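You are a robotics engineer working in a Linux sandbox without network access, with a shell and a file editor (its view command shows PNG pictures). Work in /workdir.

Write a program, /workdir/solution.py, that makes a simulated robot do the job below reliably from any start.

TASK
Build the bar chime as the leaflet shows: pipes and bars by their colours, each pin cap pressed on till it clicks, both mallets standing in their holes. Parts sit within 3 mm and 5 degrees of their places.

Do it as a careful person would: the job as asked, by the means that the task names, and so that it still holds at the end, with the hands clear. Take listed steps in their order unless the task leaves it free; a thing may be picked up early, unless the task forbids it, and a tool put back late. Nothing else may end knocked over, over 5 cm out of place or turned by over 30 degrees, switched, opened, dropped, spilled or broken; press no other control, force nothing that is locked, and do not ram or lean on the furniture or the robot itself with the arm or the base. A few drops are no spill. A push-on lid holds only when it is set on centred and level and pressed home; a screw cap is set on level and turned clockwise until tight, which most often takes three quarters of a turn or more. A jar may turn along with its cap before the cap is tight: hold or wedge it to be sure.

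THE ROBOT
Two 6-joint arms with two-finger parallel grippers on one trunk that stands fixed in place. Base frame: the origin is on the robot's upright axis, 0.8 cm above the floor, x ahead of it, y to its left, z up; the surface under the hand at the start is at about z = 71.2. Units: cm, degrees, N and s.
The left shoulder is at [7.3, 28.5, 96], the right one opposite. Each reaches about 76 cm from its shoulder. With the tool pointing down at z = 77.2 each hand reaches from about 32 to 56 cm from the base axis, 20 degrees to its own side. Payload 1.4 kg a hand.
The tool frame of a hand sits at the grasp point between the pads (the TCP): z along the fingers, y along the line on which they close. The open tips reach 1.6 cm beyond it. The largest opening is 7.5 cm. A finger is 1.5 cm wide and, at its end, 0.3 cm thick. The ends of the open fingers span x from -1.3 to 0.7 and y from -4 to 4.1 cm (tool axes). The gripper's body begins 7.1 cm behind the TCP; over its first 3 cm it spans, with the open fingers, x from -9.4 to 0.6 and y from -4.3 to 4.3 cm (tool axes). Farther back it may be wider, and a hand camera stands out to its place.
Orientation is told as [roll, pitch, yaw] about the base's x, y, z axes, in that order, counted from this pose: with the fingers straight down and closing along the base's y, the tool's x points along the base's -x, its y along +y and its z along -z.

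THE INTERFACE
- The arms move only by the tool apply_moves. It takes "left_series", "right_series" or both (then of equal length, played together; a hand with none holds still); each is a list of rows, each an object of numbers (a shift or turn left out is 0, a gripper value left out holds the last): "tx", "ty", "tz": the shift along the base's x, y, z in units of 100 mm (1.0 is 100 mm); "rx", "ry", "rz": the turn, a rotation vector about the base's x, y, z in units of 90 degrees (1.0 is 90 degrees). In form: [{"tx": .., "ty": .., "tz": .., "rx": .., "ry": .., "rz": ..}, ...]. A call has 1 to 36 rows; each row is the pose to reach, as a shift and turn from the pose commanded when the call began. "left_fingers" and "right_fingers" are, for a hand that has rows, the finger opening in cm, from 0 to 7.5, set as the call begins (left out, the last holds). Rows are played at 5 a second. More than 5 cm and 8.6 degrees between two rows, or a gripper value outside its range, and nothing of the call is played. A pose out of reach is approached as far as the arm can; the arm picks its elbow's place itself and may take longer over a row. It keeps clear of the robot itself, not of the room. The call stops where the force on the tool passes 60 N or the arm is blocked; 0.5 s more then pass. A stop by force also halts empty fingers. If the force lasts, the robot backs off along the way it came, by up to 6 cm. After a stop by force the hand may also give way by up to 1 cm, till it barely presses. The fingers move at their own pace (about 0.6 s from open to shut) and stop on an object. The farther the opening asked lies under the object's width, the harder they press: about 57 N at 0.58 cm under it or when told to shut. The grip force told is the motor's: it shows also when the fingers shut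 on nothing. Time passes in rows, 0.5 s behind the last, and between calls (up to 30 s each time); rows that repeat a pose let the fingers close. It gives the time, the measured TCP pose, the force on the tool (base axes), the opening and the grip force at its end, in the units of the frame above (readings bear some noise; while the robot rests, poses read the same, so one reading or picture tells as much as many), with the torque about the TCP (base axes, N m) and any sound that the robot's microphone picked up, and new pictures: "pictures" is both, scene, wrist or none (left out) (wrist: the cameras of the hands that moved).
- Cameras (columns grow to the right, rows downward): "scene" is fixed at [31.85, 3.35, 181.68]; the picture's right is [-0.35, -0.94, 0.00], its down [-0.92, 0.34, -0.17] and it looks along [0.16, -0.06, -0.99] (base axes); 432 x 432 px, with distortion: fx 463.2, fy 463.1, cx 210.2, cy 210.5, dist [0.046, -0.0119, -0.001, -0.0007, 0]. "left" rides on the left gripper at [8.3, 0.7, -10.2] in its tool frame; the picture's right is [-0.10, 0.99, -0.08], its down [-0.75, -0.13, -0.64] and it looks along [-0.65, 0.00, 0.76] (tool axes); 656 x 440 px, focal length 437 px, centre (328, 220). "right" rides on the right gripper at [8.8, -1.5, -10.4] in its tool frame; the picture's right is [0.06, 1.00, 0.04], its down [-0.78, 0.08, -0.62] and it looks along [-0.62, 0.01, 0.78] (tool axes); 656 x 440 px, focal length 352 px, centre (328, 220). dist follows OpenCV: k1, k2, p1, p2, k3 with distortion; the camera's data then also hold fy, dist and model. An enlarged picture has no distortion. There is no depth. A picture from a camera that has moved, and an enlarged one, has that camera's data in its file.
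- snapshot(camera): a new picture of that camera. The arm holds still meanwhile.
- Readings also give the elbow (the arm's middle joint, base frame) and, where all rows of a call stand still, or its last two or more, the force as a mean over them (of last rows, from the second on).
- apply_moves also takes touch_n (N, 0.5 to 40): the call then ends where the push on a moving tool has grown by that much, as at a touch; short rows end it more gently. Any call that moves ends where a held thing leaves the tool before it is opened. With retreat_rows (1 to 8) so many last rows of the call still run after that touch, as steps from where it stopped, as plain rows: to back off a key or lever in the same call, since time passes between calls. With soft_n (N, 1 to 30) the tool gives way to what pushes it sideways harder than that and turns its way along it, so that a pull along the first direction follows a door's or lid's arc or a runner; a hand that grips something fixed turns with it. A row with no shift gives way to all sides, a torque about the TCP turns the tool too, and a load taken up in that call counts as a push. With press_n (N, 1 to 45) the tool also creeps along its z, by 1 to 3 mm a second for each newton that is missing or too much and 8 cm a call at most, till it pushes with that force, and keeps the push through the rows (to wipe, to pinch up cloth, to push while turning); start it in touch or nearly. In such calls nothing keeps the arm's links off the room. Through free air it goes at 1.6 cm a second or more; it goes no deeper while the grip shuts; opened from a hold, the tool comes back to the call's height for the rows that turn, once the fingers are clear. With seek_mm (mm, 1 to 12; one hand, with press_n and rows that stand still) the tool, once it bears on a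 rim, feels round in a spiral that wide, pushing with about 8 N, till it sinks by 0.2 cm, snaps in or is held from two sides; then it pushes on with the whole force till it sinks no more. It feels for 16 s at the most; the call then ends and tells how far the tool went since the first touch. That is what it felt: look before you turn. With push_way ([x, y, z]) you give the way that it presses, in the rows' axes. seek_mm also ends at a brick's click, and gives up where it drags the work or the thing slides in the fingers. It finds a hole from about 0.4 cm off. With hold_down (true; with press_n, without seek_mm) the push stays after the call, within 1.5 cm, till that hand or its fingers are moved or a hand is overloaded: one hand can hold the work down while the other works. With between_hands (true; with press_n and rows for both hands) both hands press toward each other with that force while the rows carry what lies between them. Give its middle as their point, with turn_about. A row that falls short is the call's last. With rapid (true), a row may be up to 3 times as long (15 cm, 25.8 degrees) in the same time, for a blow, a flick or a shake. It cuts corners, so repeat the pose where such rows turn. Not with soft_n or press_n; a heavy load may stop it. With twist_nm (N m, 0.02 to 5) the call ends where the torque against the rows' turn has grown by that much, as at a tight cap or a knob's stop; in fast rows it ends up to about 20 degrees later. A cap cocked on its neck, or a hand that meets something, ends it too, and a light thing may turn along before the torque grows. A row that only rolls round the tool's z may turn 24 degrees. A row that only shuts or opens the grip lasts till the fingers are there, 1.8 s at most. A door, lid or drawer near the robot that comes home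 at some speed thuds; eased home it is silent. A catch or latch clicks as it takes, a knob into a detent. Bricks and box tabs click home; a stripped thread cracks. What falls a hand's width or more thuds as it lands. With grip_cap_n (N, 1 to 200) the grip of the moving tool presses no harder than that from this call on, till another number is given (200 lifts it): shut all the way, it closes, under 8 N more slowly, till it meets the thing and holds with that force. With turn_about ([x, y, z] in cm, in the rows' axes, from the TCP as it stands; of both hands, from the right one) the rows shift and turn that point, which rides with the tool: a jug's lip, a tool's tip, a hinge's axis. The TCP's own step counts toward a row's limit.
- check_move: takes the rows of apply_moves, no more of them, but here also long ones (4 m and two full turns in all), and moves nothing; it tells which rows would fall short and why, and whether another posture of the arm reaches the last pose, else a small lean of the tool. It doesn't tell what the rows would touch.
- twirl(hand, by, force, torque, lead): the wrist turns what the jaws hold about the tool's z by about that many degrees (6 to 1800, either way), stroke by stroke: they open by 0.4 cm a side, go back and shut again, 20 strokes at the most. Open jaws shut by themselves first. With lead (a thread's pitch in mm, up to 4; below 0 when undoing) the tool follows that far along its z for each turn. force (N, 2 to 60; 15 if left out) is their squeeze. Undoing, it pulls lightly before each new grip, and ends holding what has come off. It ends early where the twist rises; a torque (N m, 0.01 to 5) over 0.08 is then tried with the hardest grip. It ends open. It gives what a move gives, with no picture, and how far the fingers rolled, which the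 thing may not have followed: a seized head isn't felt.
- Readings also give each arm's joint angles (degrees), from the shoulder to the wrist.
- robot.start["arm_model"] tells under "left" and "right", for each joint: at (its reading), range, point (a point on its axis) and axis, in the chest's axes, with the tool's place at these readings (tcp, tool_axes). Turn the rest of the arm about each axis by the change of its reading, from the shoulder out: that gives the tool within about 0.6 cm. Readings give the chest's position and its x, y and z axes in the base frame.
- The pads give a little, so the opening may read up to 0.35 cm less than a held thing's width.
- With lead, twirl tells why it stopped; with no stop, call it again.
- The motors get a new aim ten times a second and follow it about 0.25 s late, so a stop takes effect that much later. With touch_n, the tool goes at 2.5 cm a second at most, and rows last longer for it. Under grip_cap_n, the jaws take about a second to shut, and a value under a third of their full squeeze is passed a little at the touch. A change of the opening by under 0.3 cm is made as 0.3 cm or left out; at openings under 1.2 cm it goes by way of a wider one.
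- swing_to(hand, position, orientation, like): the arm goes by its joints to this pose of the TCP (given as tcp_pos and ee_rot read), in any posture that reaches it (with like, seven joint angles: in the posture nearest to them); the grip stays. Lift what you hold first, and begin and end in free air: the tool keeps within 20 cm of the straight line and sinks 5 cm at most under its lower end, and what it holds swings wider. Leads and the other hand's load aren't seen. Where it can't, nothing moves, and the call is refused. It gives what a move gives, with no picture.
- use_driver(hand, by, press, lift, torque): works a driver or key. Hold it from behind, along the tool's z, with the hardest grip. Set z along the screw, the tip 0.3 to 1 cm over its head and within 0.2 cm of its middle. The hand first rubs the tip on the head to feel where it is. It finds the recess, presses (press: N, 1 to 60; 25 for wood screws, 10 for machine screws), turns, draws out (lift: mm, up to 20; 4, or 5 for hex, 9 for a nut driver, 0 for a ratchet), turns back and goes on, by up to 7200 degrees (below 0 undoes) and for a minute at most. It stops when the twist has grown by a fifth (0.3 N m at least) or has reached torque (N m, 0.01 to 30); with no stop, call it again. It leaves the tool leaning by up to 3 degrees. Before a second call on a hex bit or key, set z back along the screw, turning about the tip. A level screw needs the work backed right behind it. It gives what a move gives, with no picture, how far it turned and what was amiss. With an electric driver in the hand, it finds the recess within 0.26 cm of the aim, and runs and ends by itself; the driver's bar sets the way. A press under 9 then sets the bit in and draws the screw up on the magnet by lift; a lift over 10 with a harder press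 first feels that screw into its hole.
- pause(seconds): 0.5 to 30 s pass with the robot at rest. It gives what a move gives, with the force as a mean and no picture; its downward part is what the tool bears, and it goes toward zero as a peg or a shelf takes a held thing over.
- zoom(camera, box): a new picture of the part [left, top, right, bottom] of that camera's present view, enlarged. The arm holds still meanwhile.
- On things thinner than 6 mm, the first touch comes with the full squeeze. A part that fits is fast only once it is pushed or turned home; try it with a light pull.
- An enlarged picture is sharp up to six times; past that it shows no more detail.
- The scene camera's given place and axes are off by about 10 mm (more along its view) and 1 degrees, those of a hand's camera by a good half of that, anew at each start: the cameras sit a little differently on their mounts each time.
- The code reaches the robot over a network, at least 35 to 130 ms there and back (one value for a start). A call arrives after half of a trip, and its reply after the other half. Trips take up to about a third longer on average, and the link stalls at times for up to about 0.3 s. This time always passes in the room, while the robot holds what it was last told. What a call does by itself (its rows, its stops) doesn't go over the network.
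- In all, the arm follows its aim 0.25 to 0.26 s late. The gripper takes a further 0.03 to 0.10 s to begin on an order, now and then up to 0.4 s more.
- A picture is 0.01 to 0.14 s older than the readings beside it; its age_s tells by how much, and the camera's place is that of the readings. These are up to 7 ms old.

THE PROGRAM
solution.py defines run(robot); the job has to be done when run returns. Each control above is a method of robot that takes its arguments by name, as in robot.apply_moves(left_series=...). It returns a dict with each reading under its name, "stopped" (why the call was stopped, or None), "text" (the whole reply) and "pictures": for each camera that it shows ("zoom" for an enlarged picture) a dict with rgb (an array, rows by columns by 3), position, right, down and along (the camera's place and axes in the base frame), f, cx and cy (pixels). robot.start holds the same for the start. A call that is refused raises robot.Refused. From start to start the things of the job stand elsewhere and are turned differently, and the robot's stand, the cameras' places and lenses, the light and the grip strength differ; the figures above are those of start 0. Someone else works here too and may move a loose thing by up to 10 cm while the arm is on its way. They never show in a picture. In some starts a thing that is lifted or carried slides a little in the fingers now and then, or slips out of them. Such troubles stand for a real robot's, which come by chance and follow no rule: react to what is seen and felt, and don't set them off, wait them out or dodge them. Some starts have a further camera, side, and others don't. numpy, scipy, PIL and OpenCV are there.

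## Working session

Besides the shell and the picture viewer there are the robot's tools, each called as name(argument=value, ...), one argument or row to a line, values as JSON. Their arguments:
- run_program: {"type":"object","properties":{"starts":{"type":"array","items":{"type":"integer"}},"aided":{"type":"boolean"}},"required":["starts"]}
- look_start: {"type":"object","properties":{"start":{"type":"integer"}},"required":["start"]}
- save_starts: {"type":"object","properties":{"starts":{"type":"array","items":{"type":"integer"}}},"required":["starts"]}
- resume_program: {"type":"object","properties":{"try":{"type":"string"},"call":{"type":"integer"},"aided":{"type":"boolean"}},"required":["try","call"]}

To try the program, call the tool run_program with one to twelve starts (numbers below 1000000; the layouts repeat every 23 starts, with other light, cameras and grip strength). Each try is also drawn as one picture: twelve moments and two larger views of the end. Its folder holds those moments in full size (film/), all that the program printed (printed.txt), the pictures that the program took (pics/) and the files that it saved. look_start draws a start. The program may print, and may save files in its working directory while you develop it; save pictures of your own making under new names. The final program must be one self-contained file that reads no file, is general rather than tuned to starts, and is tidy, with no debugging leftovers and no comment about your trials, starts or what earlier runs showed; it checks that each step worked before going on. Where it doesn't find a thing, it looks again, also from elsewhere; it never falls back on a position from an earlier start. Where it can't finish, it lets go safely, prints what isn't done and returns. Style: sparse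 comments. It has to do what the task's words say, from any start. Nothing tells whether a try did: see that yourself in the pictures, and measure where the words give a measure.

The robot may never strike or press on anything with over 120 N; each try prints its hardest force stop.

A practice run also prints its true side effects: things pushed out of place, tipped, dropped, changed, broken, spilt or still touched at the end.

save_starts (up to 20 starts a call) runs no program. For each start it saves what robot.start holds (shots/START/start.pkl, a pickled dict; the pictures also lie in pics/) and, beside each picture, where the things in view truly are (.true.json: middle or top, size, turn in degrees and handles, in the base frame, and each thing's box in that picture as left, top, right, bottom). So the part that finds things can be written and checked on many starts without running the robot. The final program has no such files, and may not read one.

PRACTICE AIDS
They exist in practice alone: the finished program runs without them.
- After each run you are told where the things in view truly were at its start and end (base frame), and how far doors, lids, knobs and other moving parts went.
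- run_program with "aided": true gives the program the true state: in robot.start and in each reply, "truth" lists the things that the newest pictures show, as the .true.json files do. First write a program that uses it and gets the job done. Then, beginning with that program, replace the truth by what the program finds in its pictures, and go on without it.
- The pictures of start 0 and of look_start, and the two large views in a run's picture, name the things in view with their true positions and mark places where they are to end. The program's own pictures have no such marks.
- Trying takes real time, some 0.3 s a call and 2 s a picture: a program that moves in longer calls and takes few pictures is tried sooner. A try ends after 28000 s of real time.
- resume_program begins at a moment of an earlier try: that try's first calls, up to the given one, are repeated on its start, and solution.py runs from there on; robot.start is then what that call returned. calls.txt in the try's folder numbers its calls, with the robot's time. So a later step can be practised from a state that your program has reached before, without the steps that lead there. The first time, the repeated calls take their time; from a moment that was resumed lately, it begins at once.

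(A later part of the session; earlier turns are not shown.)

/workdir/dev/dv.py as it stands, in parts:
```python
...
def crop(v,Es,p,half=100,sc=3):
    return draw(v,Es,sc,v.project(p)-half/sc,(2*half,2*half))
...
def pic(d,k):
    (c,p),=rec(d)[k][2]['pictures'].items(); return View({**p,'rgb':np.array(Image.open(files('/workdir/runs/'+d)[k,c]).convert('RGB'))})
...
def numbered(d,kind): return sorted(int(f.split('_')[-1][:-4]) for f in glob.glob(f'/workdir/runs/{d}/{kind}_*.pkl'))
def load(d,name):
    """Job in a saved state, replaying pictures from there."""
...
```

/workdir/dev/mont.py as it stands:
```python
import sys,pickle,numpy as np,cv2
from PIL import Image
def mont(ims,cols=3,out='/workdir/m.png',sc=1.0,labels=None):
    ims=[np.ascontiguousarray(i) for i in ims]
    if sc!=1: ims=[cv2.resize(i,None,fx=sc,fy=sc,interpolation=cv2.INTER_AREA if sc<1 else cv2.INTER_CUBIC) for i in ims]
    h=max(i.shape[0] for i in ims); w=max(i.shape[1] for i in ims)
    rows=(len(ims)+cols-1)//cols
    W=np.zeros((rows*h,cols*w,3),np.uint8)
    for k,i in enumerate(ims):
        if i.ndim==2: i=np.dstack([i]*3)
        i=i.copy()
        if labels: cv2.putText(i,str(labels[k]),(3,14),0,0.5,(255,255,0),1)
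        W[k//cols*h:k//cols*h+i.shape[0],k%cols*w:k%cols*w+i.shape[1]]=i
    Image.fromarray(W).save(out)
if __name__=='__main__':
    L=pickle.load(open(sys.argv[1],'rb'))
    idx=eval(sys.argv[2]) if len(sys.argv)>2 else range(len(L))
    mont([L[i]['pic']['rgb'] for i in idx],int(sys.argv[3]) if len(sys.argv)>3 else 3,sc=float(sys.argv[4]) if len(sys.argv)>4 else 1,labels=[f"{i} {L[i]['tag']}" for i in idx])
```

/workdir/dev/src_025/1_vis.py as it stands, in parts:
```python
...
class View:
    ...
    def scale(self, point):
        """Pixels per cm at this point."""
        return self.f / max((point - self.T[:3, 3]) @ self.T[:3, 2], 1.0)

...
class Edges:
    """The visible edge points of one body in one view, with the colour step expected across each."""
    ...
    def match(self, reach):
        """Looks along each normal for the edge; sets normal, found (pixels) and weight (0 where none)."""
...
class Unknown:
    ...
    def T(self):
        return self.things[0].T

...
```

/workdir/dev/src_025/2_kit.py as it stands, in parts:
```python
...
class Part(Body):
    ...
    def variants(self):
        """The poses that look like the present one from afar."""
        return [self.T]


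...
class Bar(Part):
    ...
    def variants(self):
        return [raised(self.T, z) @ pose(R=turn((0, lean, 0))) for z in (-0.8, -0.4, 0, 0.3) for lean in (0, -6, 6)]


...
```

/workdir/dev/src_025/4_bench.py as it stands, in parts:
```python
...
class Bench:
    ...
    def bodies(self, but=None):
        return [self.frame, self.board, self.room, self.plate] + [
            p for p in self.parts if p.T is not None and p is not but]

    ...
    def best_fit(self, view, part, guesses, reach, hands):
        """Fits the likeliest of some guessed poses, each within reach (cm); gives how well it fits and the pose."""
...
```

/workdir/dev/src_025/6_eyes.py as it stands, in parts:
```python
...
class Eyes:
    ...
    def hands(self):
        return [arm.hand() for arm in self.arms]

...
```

resume_program(
  try="025_start24",
  call=586,
  aided=true,
)

```text
start 24: the program ran to its end; ended at 1524 s after 264 calls; force stops 0; side effects: chime mallet1 is still touched; picture: runs/026_start24/film.png
truly, at the start (base frame, cm): red collared pipe middle [46.1, -18.8, 76.3], turned 72.0 degrees; red tone bar middle [42.0, 34.2, 73.9], turned -90.0 degrees; orange collared pipe middle [49.1, -28.6, 75.8], turned -24.0 degrees; orange tone bar middle [42.0, 45.7, 73.9], turned -90.0 degrees; yellow collared pipe middle [52.8, -11.3, 75.4], turned 1.0 degrees; yellow tone bar middle [41.9, 28.5, 73.9], turned -90.0 degrees; green collared pipe middle [39.9, -21.3, 74.9], turned 30.0 degrees; green tone bar middle [42.0, 40.0, 73.9], turned -90.0 degrees; blue collared pipe middle [43.5, -24.2, 74.7], turned -110.0 degrees; blue tone bar middle [40.9, 6.4, 73.9], turned 180.0 degrees; purple collared pipe middle [45.9, -7.6, 74.3], turned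 -105.0 degrees; purple tone bar middle [35.7, 7.2, 73.9], turned 176.0 degrees; chime mallet middle [54.6, -16.9, 81.4], turned -90.0 degrees; chime mallet middle [54.5, -25.7, 81.4], turned -90.0 degrees; pin cap middle [30.4, -4.1, 71.8], turned -16.0 degrees; pin cap middle [35.5, -6.1, 73.2], turned 59.0 degrees
truly, at the end (base frame, cm): red collared pipe middle [55.7, 18.3, 78.0], turned 102.0 degrees; red tone bar middle [55.7, 18.3, 82.5], turned -90.0 degrees; orange collared pipe middle [55.7, 14.1, 78.4], turned 12.0 degrees; orange tone bar middle [55.7, 14.0, 82.5], turned -90.0 degrees; yellow collared pipe middle [55.7, 9.8, 78.8], turned 10.0 degrees; yellow tone bar middle [55.7, 9.9, 82.5], turned -90.0 degrees; green collared pipe middle [55.7, 5.6, 79.3], turned 61.0 degrees; green tone bar middle [55.7, 5.6, 82.5], turned -90.0 degrees; blue collared pipe middle [55.7, 1.4, 79.6], turned -83.0 degrees; blue tone bar middle [55.5, 1.4, 82.5], turned 90.0 degrees; purple collared pipe middle [55.7, -2.8, 80.0], turned -93.0 degrees; purple tone bar middle [55.6, -2.9, 82.5], turned 90.0 degrees; chime mallet middle [60.5, 21.8, 86.9], turned -60.0 degrees; chime mallet middle [54.6, -25.7, 81.4], turned -90.0 degrees; pin cap middle [50.6, 14.1, 83.7], turned 44.0 degrees; pin cap middle [50.3, 18.3, 83.7], turned 108.0 degrees
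calls 265 real 542 cpu 40 MB 204
```

```bash
cd /workdir; grep '^M ' runs/026*/log.txt | sed 's/  */ /g'
```

```text
M A held head [0.22 0.22 0.27] true [[60.7, 21.8, 86.9]] w 2.05
M A open head [ 1.25 -0.08 -0.13] true [[61.2, 21.6, 86.5]] w 3.35
M A away head [ 0.73 -0.24 0.05] true [[61.2, 21.6, 86.5]] w 3.35
M B held head [0.39 0.49 0.05] true [[60.8, 21.9, 86.7]] w 2.05
M B down head [ 0.28 0.4 -0.05] true [[60.8, 21.9, 86.5]] w 2.05
M B open head [ 0.48 0.05 -0.08] true [[60.9, 21.8, 86.5]] w 3.35
M B away head [ 0.53 0.11 -0.12] true [[60.9, 21.7, 86.5]] w 3.35
M C held head [-0.12 0.13 0.16] true [[60.5, 21.7, 86.8]] w 2.05
M C down head [-0.06 0.15 -0.12] true [[60.6, 21.8, 86.5]] w 2.05
M C open head [-0.3 0.46 -0.12] true [[60.5, 21.9, 86.5]] w 3.35
M C away head [-0.25 0.47 -0.12] true [[60.5, 21.9, 86.5]] w 3.35
M E held head [0.03 0.35 0.12] true [[60.6, 21.8, 86.7]] w 2.05
M E down head [-0.02 0.34 -0.11] true [[60.6, 21.8, 86.5]] w 2.05
M E open head [-0.36 0.19 -0.04] true [[60.6, 21.8, 86.5]] w 3.38
M E away head [ 0.03 0.35 -0.12] true [[60.6, 21.8, 86.5]] w 3.38
M A held head [-0.01 0.22 0.34] true [[60.6, 21.8, 86.9]] w 2.05
M A open head [-0.38 0.29 -0.08] true [[60.5, 21.8, 86.5]] w 3.35
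M A away head [-0.52 0.23 -0.03] true [[60.5, 21.8, 86.5]] w 3.35
M B held head [0.26 0.16 0.17] true [[60.7, 21.8, 86.8]] w 2.05
M B down head [ 0.24 0.15 -0.11] true [[60.7, 21.8, 86.5]] w 2.05
M B open head [ 0.61 0.13 -0.16] true [[60.9, 21.7, 86.5]] w 3.35
M B away head [ 0.57 0.14 -0.12] true [[60.9, 21.7, 86.5]] w 3.35
M C held head [-0.02 0.24 0.16] true [[60.6, 21.8, 86.8]] w 2.05
M C down head [-0.08 0.22 -0.13] true [[60.6, 21.8, 86.5]] w 2.05
M C open head [-0.12 0.23 -0.16] true [[60.5, 21.8, 86.5]] w 3.35
M C away head [-0.1 0.26 -0.12] true [[60.5, 21.8, 86.5]] w 3.35
M E held head [0.01 0.15 0.16] true [[60.6, 21.7, 86.8]] w 2.05
M E down head [-0.06 0.22 -0.12] true [[60.6, 21.8, 86.5]] w 2.05
M E open head [-0.3 0.15 -0.05] true [[60.6, 21.8, 86.5]] w 3.3
M E away head [-0.05 0.25 -0.12] true [[60.6, 21.8, 86.5]] w 3.3
M A held head [-0.07 0.26 0.3 ] true [[60.5, 21.8, 86.9]] w 2.05
M A open head [-0.54 0.17 -0.02] true [[60.5, 21.8, 86.5]] w 3.35
M A away head [-0.25 0.29 -0.12] true [[60.5, 21.8, 86.5]] w 3.35
M B held head [0.01 0.4 0.22] true [[60.6, 21.9, 86.8]] w 2.05
M B down head [-0.27 0.25 -0.01] true [[60.6, 21.9, 86.5]] w 2.05
M B open head [-0.68 0.24 0.03] true [[60.5, 21.9, 86.5]] w 3.35
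M B away head [-0.24 0.42 -0.13] true [[60.5, 21.9, 86.5]] w 3.35
M C held head [-0.04 0.26 0.14] true [[60.6, 21.8, 86.7]] w 2.05
M C down head [-0.09 0.22 -0.11] true [[60.6, 21.8, 86.5]] w 2.05
M C open head [-0.07 0.27 -0.19] true [[60.6, 21.8, 86.5]] w 3.35
M C away head [-0.04 0.29 -0.12] true [[60.6, 21.8, 86.5]] w 3.35
M E held head [-0.02 0.2 0.29] true [[60.6, 21.8, 86.9]] w 2.05
M E down head [-0.02 0.16 -0.12] true [[60.6, 21.8, 86.5]] w 2.05
M E open head [-0.37 0.03 -0.02] true [[60.6, 21.8, 86.5]] w 3.33
M E away head [-0.01 0.16 -0.12] true [[60.6, 21.8, 86.5]] w 3.33
```

```bash
cd /workdir/dev; cat > lo2.py <<'EOF'
from dv import *
ims=[];lab=[]
for d in sorted(x.split('/')[-1] for x in glob.glob(f'../runs/{sys.argv[1]}')):
    txt=open(f'../runs/{d}/log.txt').read(); N=numbered(d,'lo')
    for m in re.finditer(r'^(\d+) [^\n]*(left|right) \([^\n]*\n(?!   dip)(.{0,7})',txt,re.M):
        n=min([x for x in N if x>int(m[1])],default=9999)
        if n>int(m[1])+6: continue
        J,S=load(d,f'lo_{n}'); B=J.bench; p=B.parts[S['part']]; a=J.arms[S['arm']]; T0=p.T
        v=pic(d,S['k']); v.T=a.T@a.mount; share,T=B.best_fit(v,p,p.variants(),1.0,J.hands()); p.T=T0 if T is None else T
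        E=Edges(v,p,B.bodies(p)+J.hands(),3); E.match(2)
        ims.append(crop(v,[E],T0[:3,3],130,130/v.scale(T0[:3,3])/(1.5+.7*np.max(p.high-p.low)))); lab.append(f"{d[9:]}:{n} {p.name[:4]} {share:.2f} dz{(p.T-T0)[2,3]:.2f} {'X' if m[3]=='Looking' else 're'}")
mont(ims,7,labels=lab)
EOF
python lo2.py '025*'
```

```text
(no output)
```

View /workdir/m.png

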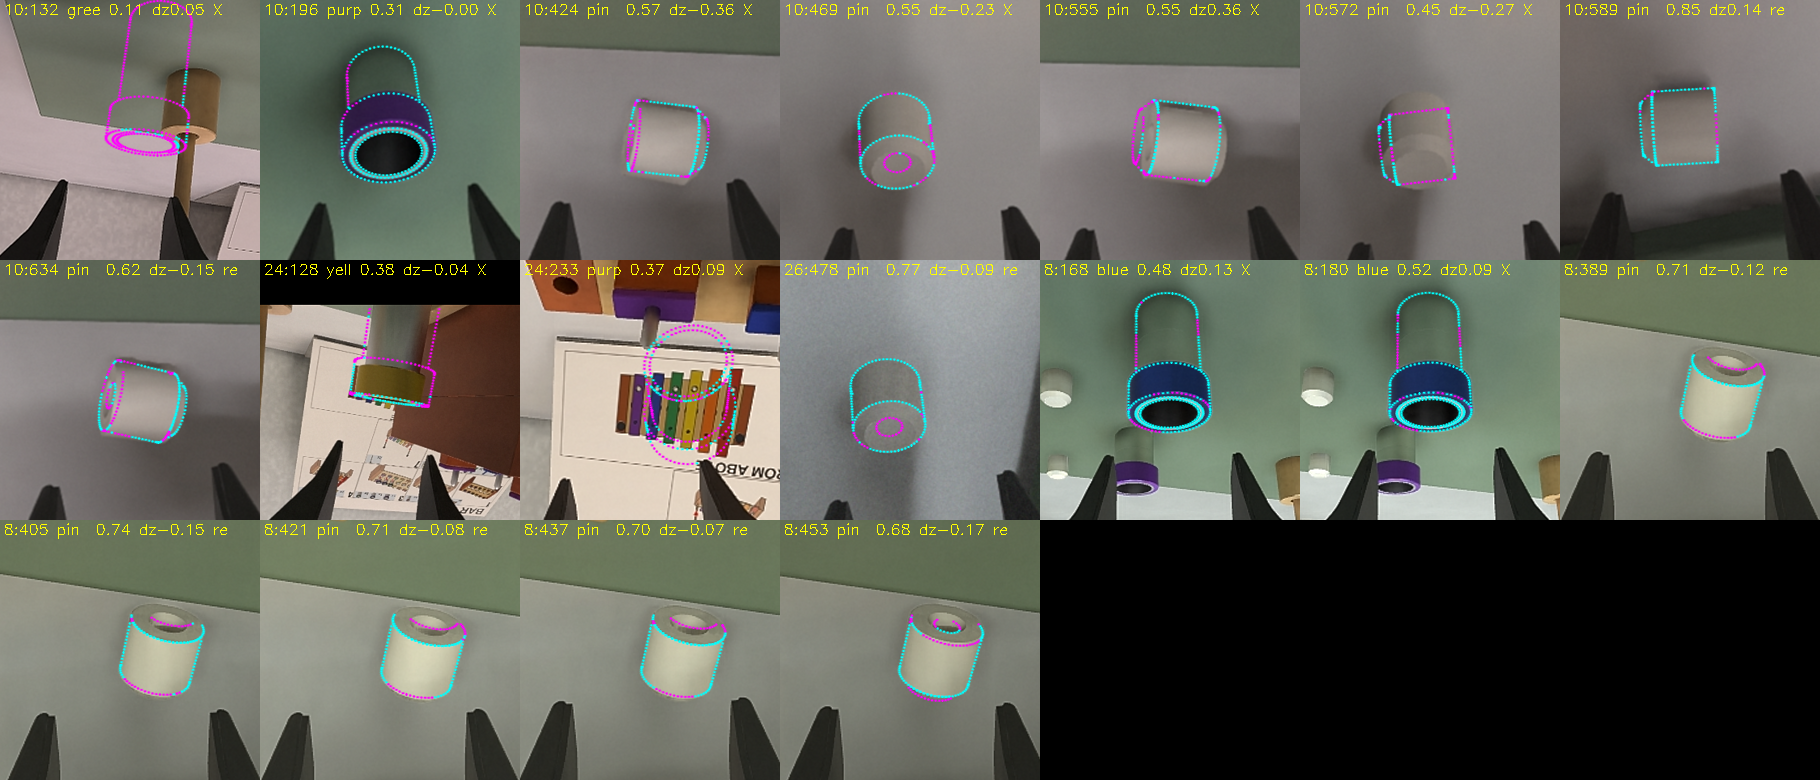

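```bash
cd /workdir && wc -l src/* && cat build.sh && cat dev/hook.py dev/full.py
```

```text
  480 src/1_vis.py
  210 src/2_kit.py
  243 src/3_arm.py
  268 src/4_bench.py
  207 src/5_plan.py
  253 src/6_eyes.py
  167 src/7_job.py
 1828 total
#!/bin/sh
cd /workdir; cat src/*.py "$@" > solution.py


# ---- dev hooks
import pickle as _pk, time as _time, traceback as _tb
np.set_printoptions(precision=2,suppress=True,linewidth=200)
_print=print
def print(*a,**k):
    with open('log.txt','a') as f: _print(*a,file=f,**k)
    if str(a[0]).startswith(('Not in','The bar','Stopped','calls','Traceback')): _print(*a)
_refine=refine; _ES=[]
def refine(u,*a):
    r=_refine(u,*a); _ES.append((u[0].T,r[0],[x.T for x in u],u)); del _ES[:-4]; return r
class Rec:
    """Records replies (without pixels) for offline replay."""
    def __init__(s,robot): s.first=0; s.r=robot; s.start=robot.start; s.Refused=robot.Refused; s.log=[]; s.keep('start',{},robot.start); s.t0=_time.time()
    def keep(s,name,kw,r):
        s.log.append((name,{k:v for k,v in kw.items() if 'series' not in k},{**r,'pictures':{c:{k:v for k,v in p.items() if k!='rgb'} for c,p in r.get('pictures',{}).items()}}))
    def __getattr__(s,name):
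        def f(**kw):
            r=getattr(s.r,name)(**kw); s.keep(name,kw,r)
            if 'leant' in r.get('text','') or r.get('stopped') or r.get('heard') not in (None,'snap'): print('EVENT',now(),extra(r))
            return r
        return f
    def save(s): _pk.dump(s.log,open('rec.pkl','wb'))
_run=run
def run(robot):
    global REC
    REC=Rec(robot)
    if 'arm_model' in robot.start: _pk.dump(dict(robot.start),open('start.pkl','wb'))
    try: main(REC)
    except Exception: print(_tb.format_exc())
    REC.save(); print('calls',len(REC.log),'real',round(_time.time()-REC.t0),'cpu',round(_time.process_time()),'MB',__import__('resource').getrusage(0).ru_maxrss//1000)

def state(J):
    return dict(call=len(REC.log)-1+getattr(REC,'first',0),F=J.bench.T,s=J.bench.s,scene=J.scene,tints=getattr(J,'tints',None),
        parts=[(p.T,p.done,p.seat) for p in J.bench.parts],
        arms=[(a.zero,a.mount,a.aim,a.hold,a.load and J.bench.parts.index(a.load)) for a in J.arms])
def keep(J,name,**more):
    S=state(J); S.update(more); _pk.dump(S,open(f'st_{name}.pkl','wb')); print('kept',name,'call',S['call'])
def restore(robot,d,name):
    S=_pk.load(open(f'{d}/st_{name}.pkl','rb')); now=robot.start; robot.first=S['call']
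    robot.start=_pk.load(open(sorted(__import__('glob').glob(f"/workdir/runs/*_start{d.split('start')[-1]}/start.pkl")or[f"/workdir/shots/{d.split('start')[-1]}/start.pkl"])[0],'rb'))
    J=Job(robot); J.set_bench(S['F'],S['s']); J.scene=S['scene']; J.bench.unseen=[]
    if S.get('tints'): J.tints=S['tints']
    for p,v in zip(J.bench.parts,S['parts']): p.T,p.done,p.seat=v
    if 'left_tcp_pos' not in now: now=robot.pause(seconds=0.5)
    for a,v in zip(J.arms,S['arms']):
        a.zero,a.mount,a.aim,a.hold,k=v; a.load=None if k is None else J.bench.parts[k]; a.note(now)
    return J,S
def extra(r): return [l for l in r['text'].split('\n') if not l.startswith(('left_','right_','chest','time_s')) and 'joints allow' not in l]
def overlay(name,Es):
    views=list(dict.fromkeys(E.view for E in Es)); ims=[]
    for v in views:
        im=np.clip(v.rgb,0,255).astype(np.uint8).copy()
        for E in Es:
            if E.view is v:
                ok=(E.weight>.25)&(np.abs(E.errors())<1.5)
                for p,o in zip(E.pixels(),ok): cv2.circle(im,tuple(int(x) for x in np.round(p*16)),9,(0,255,255) if o else (255,0,255),-1,cv2.LINE_AA,4)
        ims.append(cv2.resize(im,(int(im.shape[1]*440/im.shape[0]),440)))
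    cv2.imwrite(name+'.jpg',np.hstack(ims)[...,::-1])

def now(): return len(REC.log)-1+REC.first
def wrap(cls,name):
    def deco(f):
        old=getattr(cls,name); setattr(cls,name,lambda *a,**k:f(old,*a,**k))
    return deco
@wrap(Job,'sight')
def _(old,J,arm,part,point,spread):
    h=arm.hold; r=old(J,arm,part,point,spread); k=[i for i,e in enumerate(_ES) if e[0] is part.T][0]; _,J.Es,Ts,U=_ES[k]; [x.put(T) for x,T in zip(U,Ts)]; alt='ALT' if k and _ES[k-1][3][0].things[0] is part else ''; overlay(f'o{now():03d}',J.Es); f=(0,0,-part.length)
    print('   sight',now(),alt,[round(E.support(),2) for E in J.Es],'foot',carry(part.T,f)-point,'lean',np.degrees(part.T[:2,2]).round(1),'dhold',offset(arm.hold,h).round(1) if arm.load else '','lag',carry(arm.T@arm.hold,f)-carry(arm.true(arm.aim)@arm.hold,f))
    return r
@wrap(Job,'pick')
def _(old,J,move,part):
    k=int(np.abs(part.grips-move.grip).sum((1,2)).argmin()); T0=part.T
    print(now(),part.name,move.arm.side,list(itertools.product(part.tilts,part.shifts,part.bites))[k],'relay' if move.target is not None else '',move.arm.reply['time_s'])
    _pk.dump(state(J),open(f'st_{now()}.pkl','wb')); r=old(J,move,part)
    if move.arm.load: print('   moved',(part.T-T0)[:3,3],'width',round(move.arm.width-part.width,2),'hold',offset(move.arm.hold,inv(move.grip)))
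    return r
@wrap(Arm,'dip')
def _(old,a,*k):
    r=old(a,*k); print('   dip',k[1:3],*r); return r
@wrap(Job,'survey')
def _(old,J):
    old(J); B=J.bench
    print('SURVEY',now(),'; '.join(p.name[:3]+p.name.split()[-1][0]+(' ?' if p.T is None else ' %.0f,%.0f,%.1f'%tuple(carry(inv(B.T),p.T[:3,3]))+('' if p.T[2,2]>.995 else '^%.0f'%np.degrees(np.arccos(p.T[2,2])))) for p in B.parts if not p.done))
    keep(J,str(now()))
@wrap(Job,'locate')
def _(old,J,arm,part):
    _pk.dump(dict(state(J),arm=J.arms.index(arm),part=J.bench.parts.index(part),reads=[(a.read,a.width) for a in J.arms],k=len(REC.log)),open(f'lo_{now()}.pkl','wb'))
    return old(J,arm,part)
@wrap(Job,'sight')
def _(old,J,arm,part,point,spread):
    _pk.dump(dict(state(J),arm=J.arms.index(arm),part=J.bench.parts.index(part),reads=[(a.read,a.width) for a in J.arms],k=len(REC.log),args=(point,spread),watching=J.watching),open(f'si_{now()}.pkl','wb'))
    return old(J,arm,part,point,spread)
@wrap(Arm,'press')
def _(old,a,T):
    k=len(REC.log)
    try: return old(a,T)
    finally: print('   press',[(np.round(l[2].get(a.side+'_mean force',l[2][a.side+'_force'])).astype(int).tolist(),l[2].get('heard') or '',l[2]['stopped'] or '') for l in REC.log[k:]])
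@wrap(Job,'advance')
def _(old,J):
    REC.save(); return old(J)
def main(robot):
    _run(robot)
```

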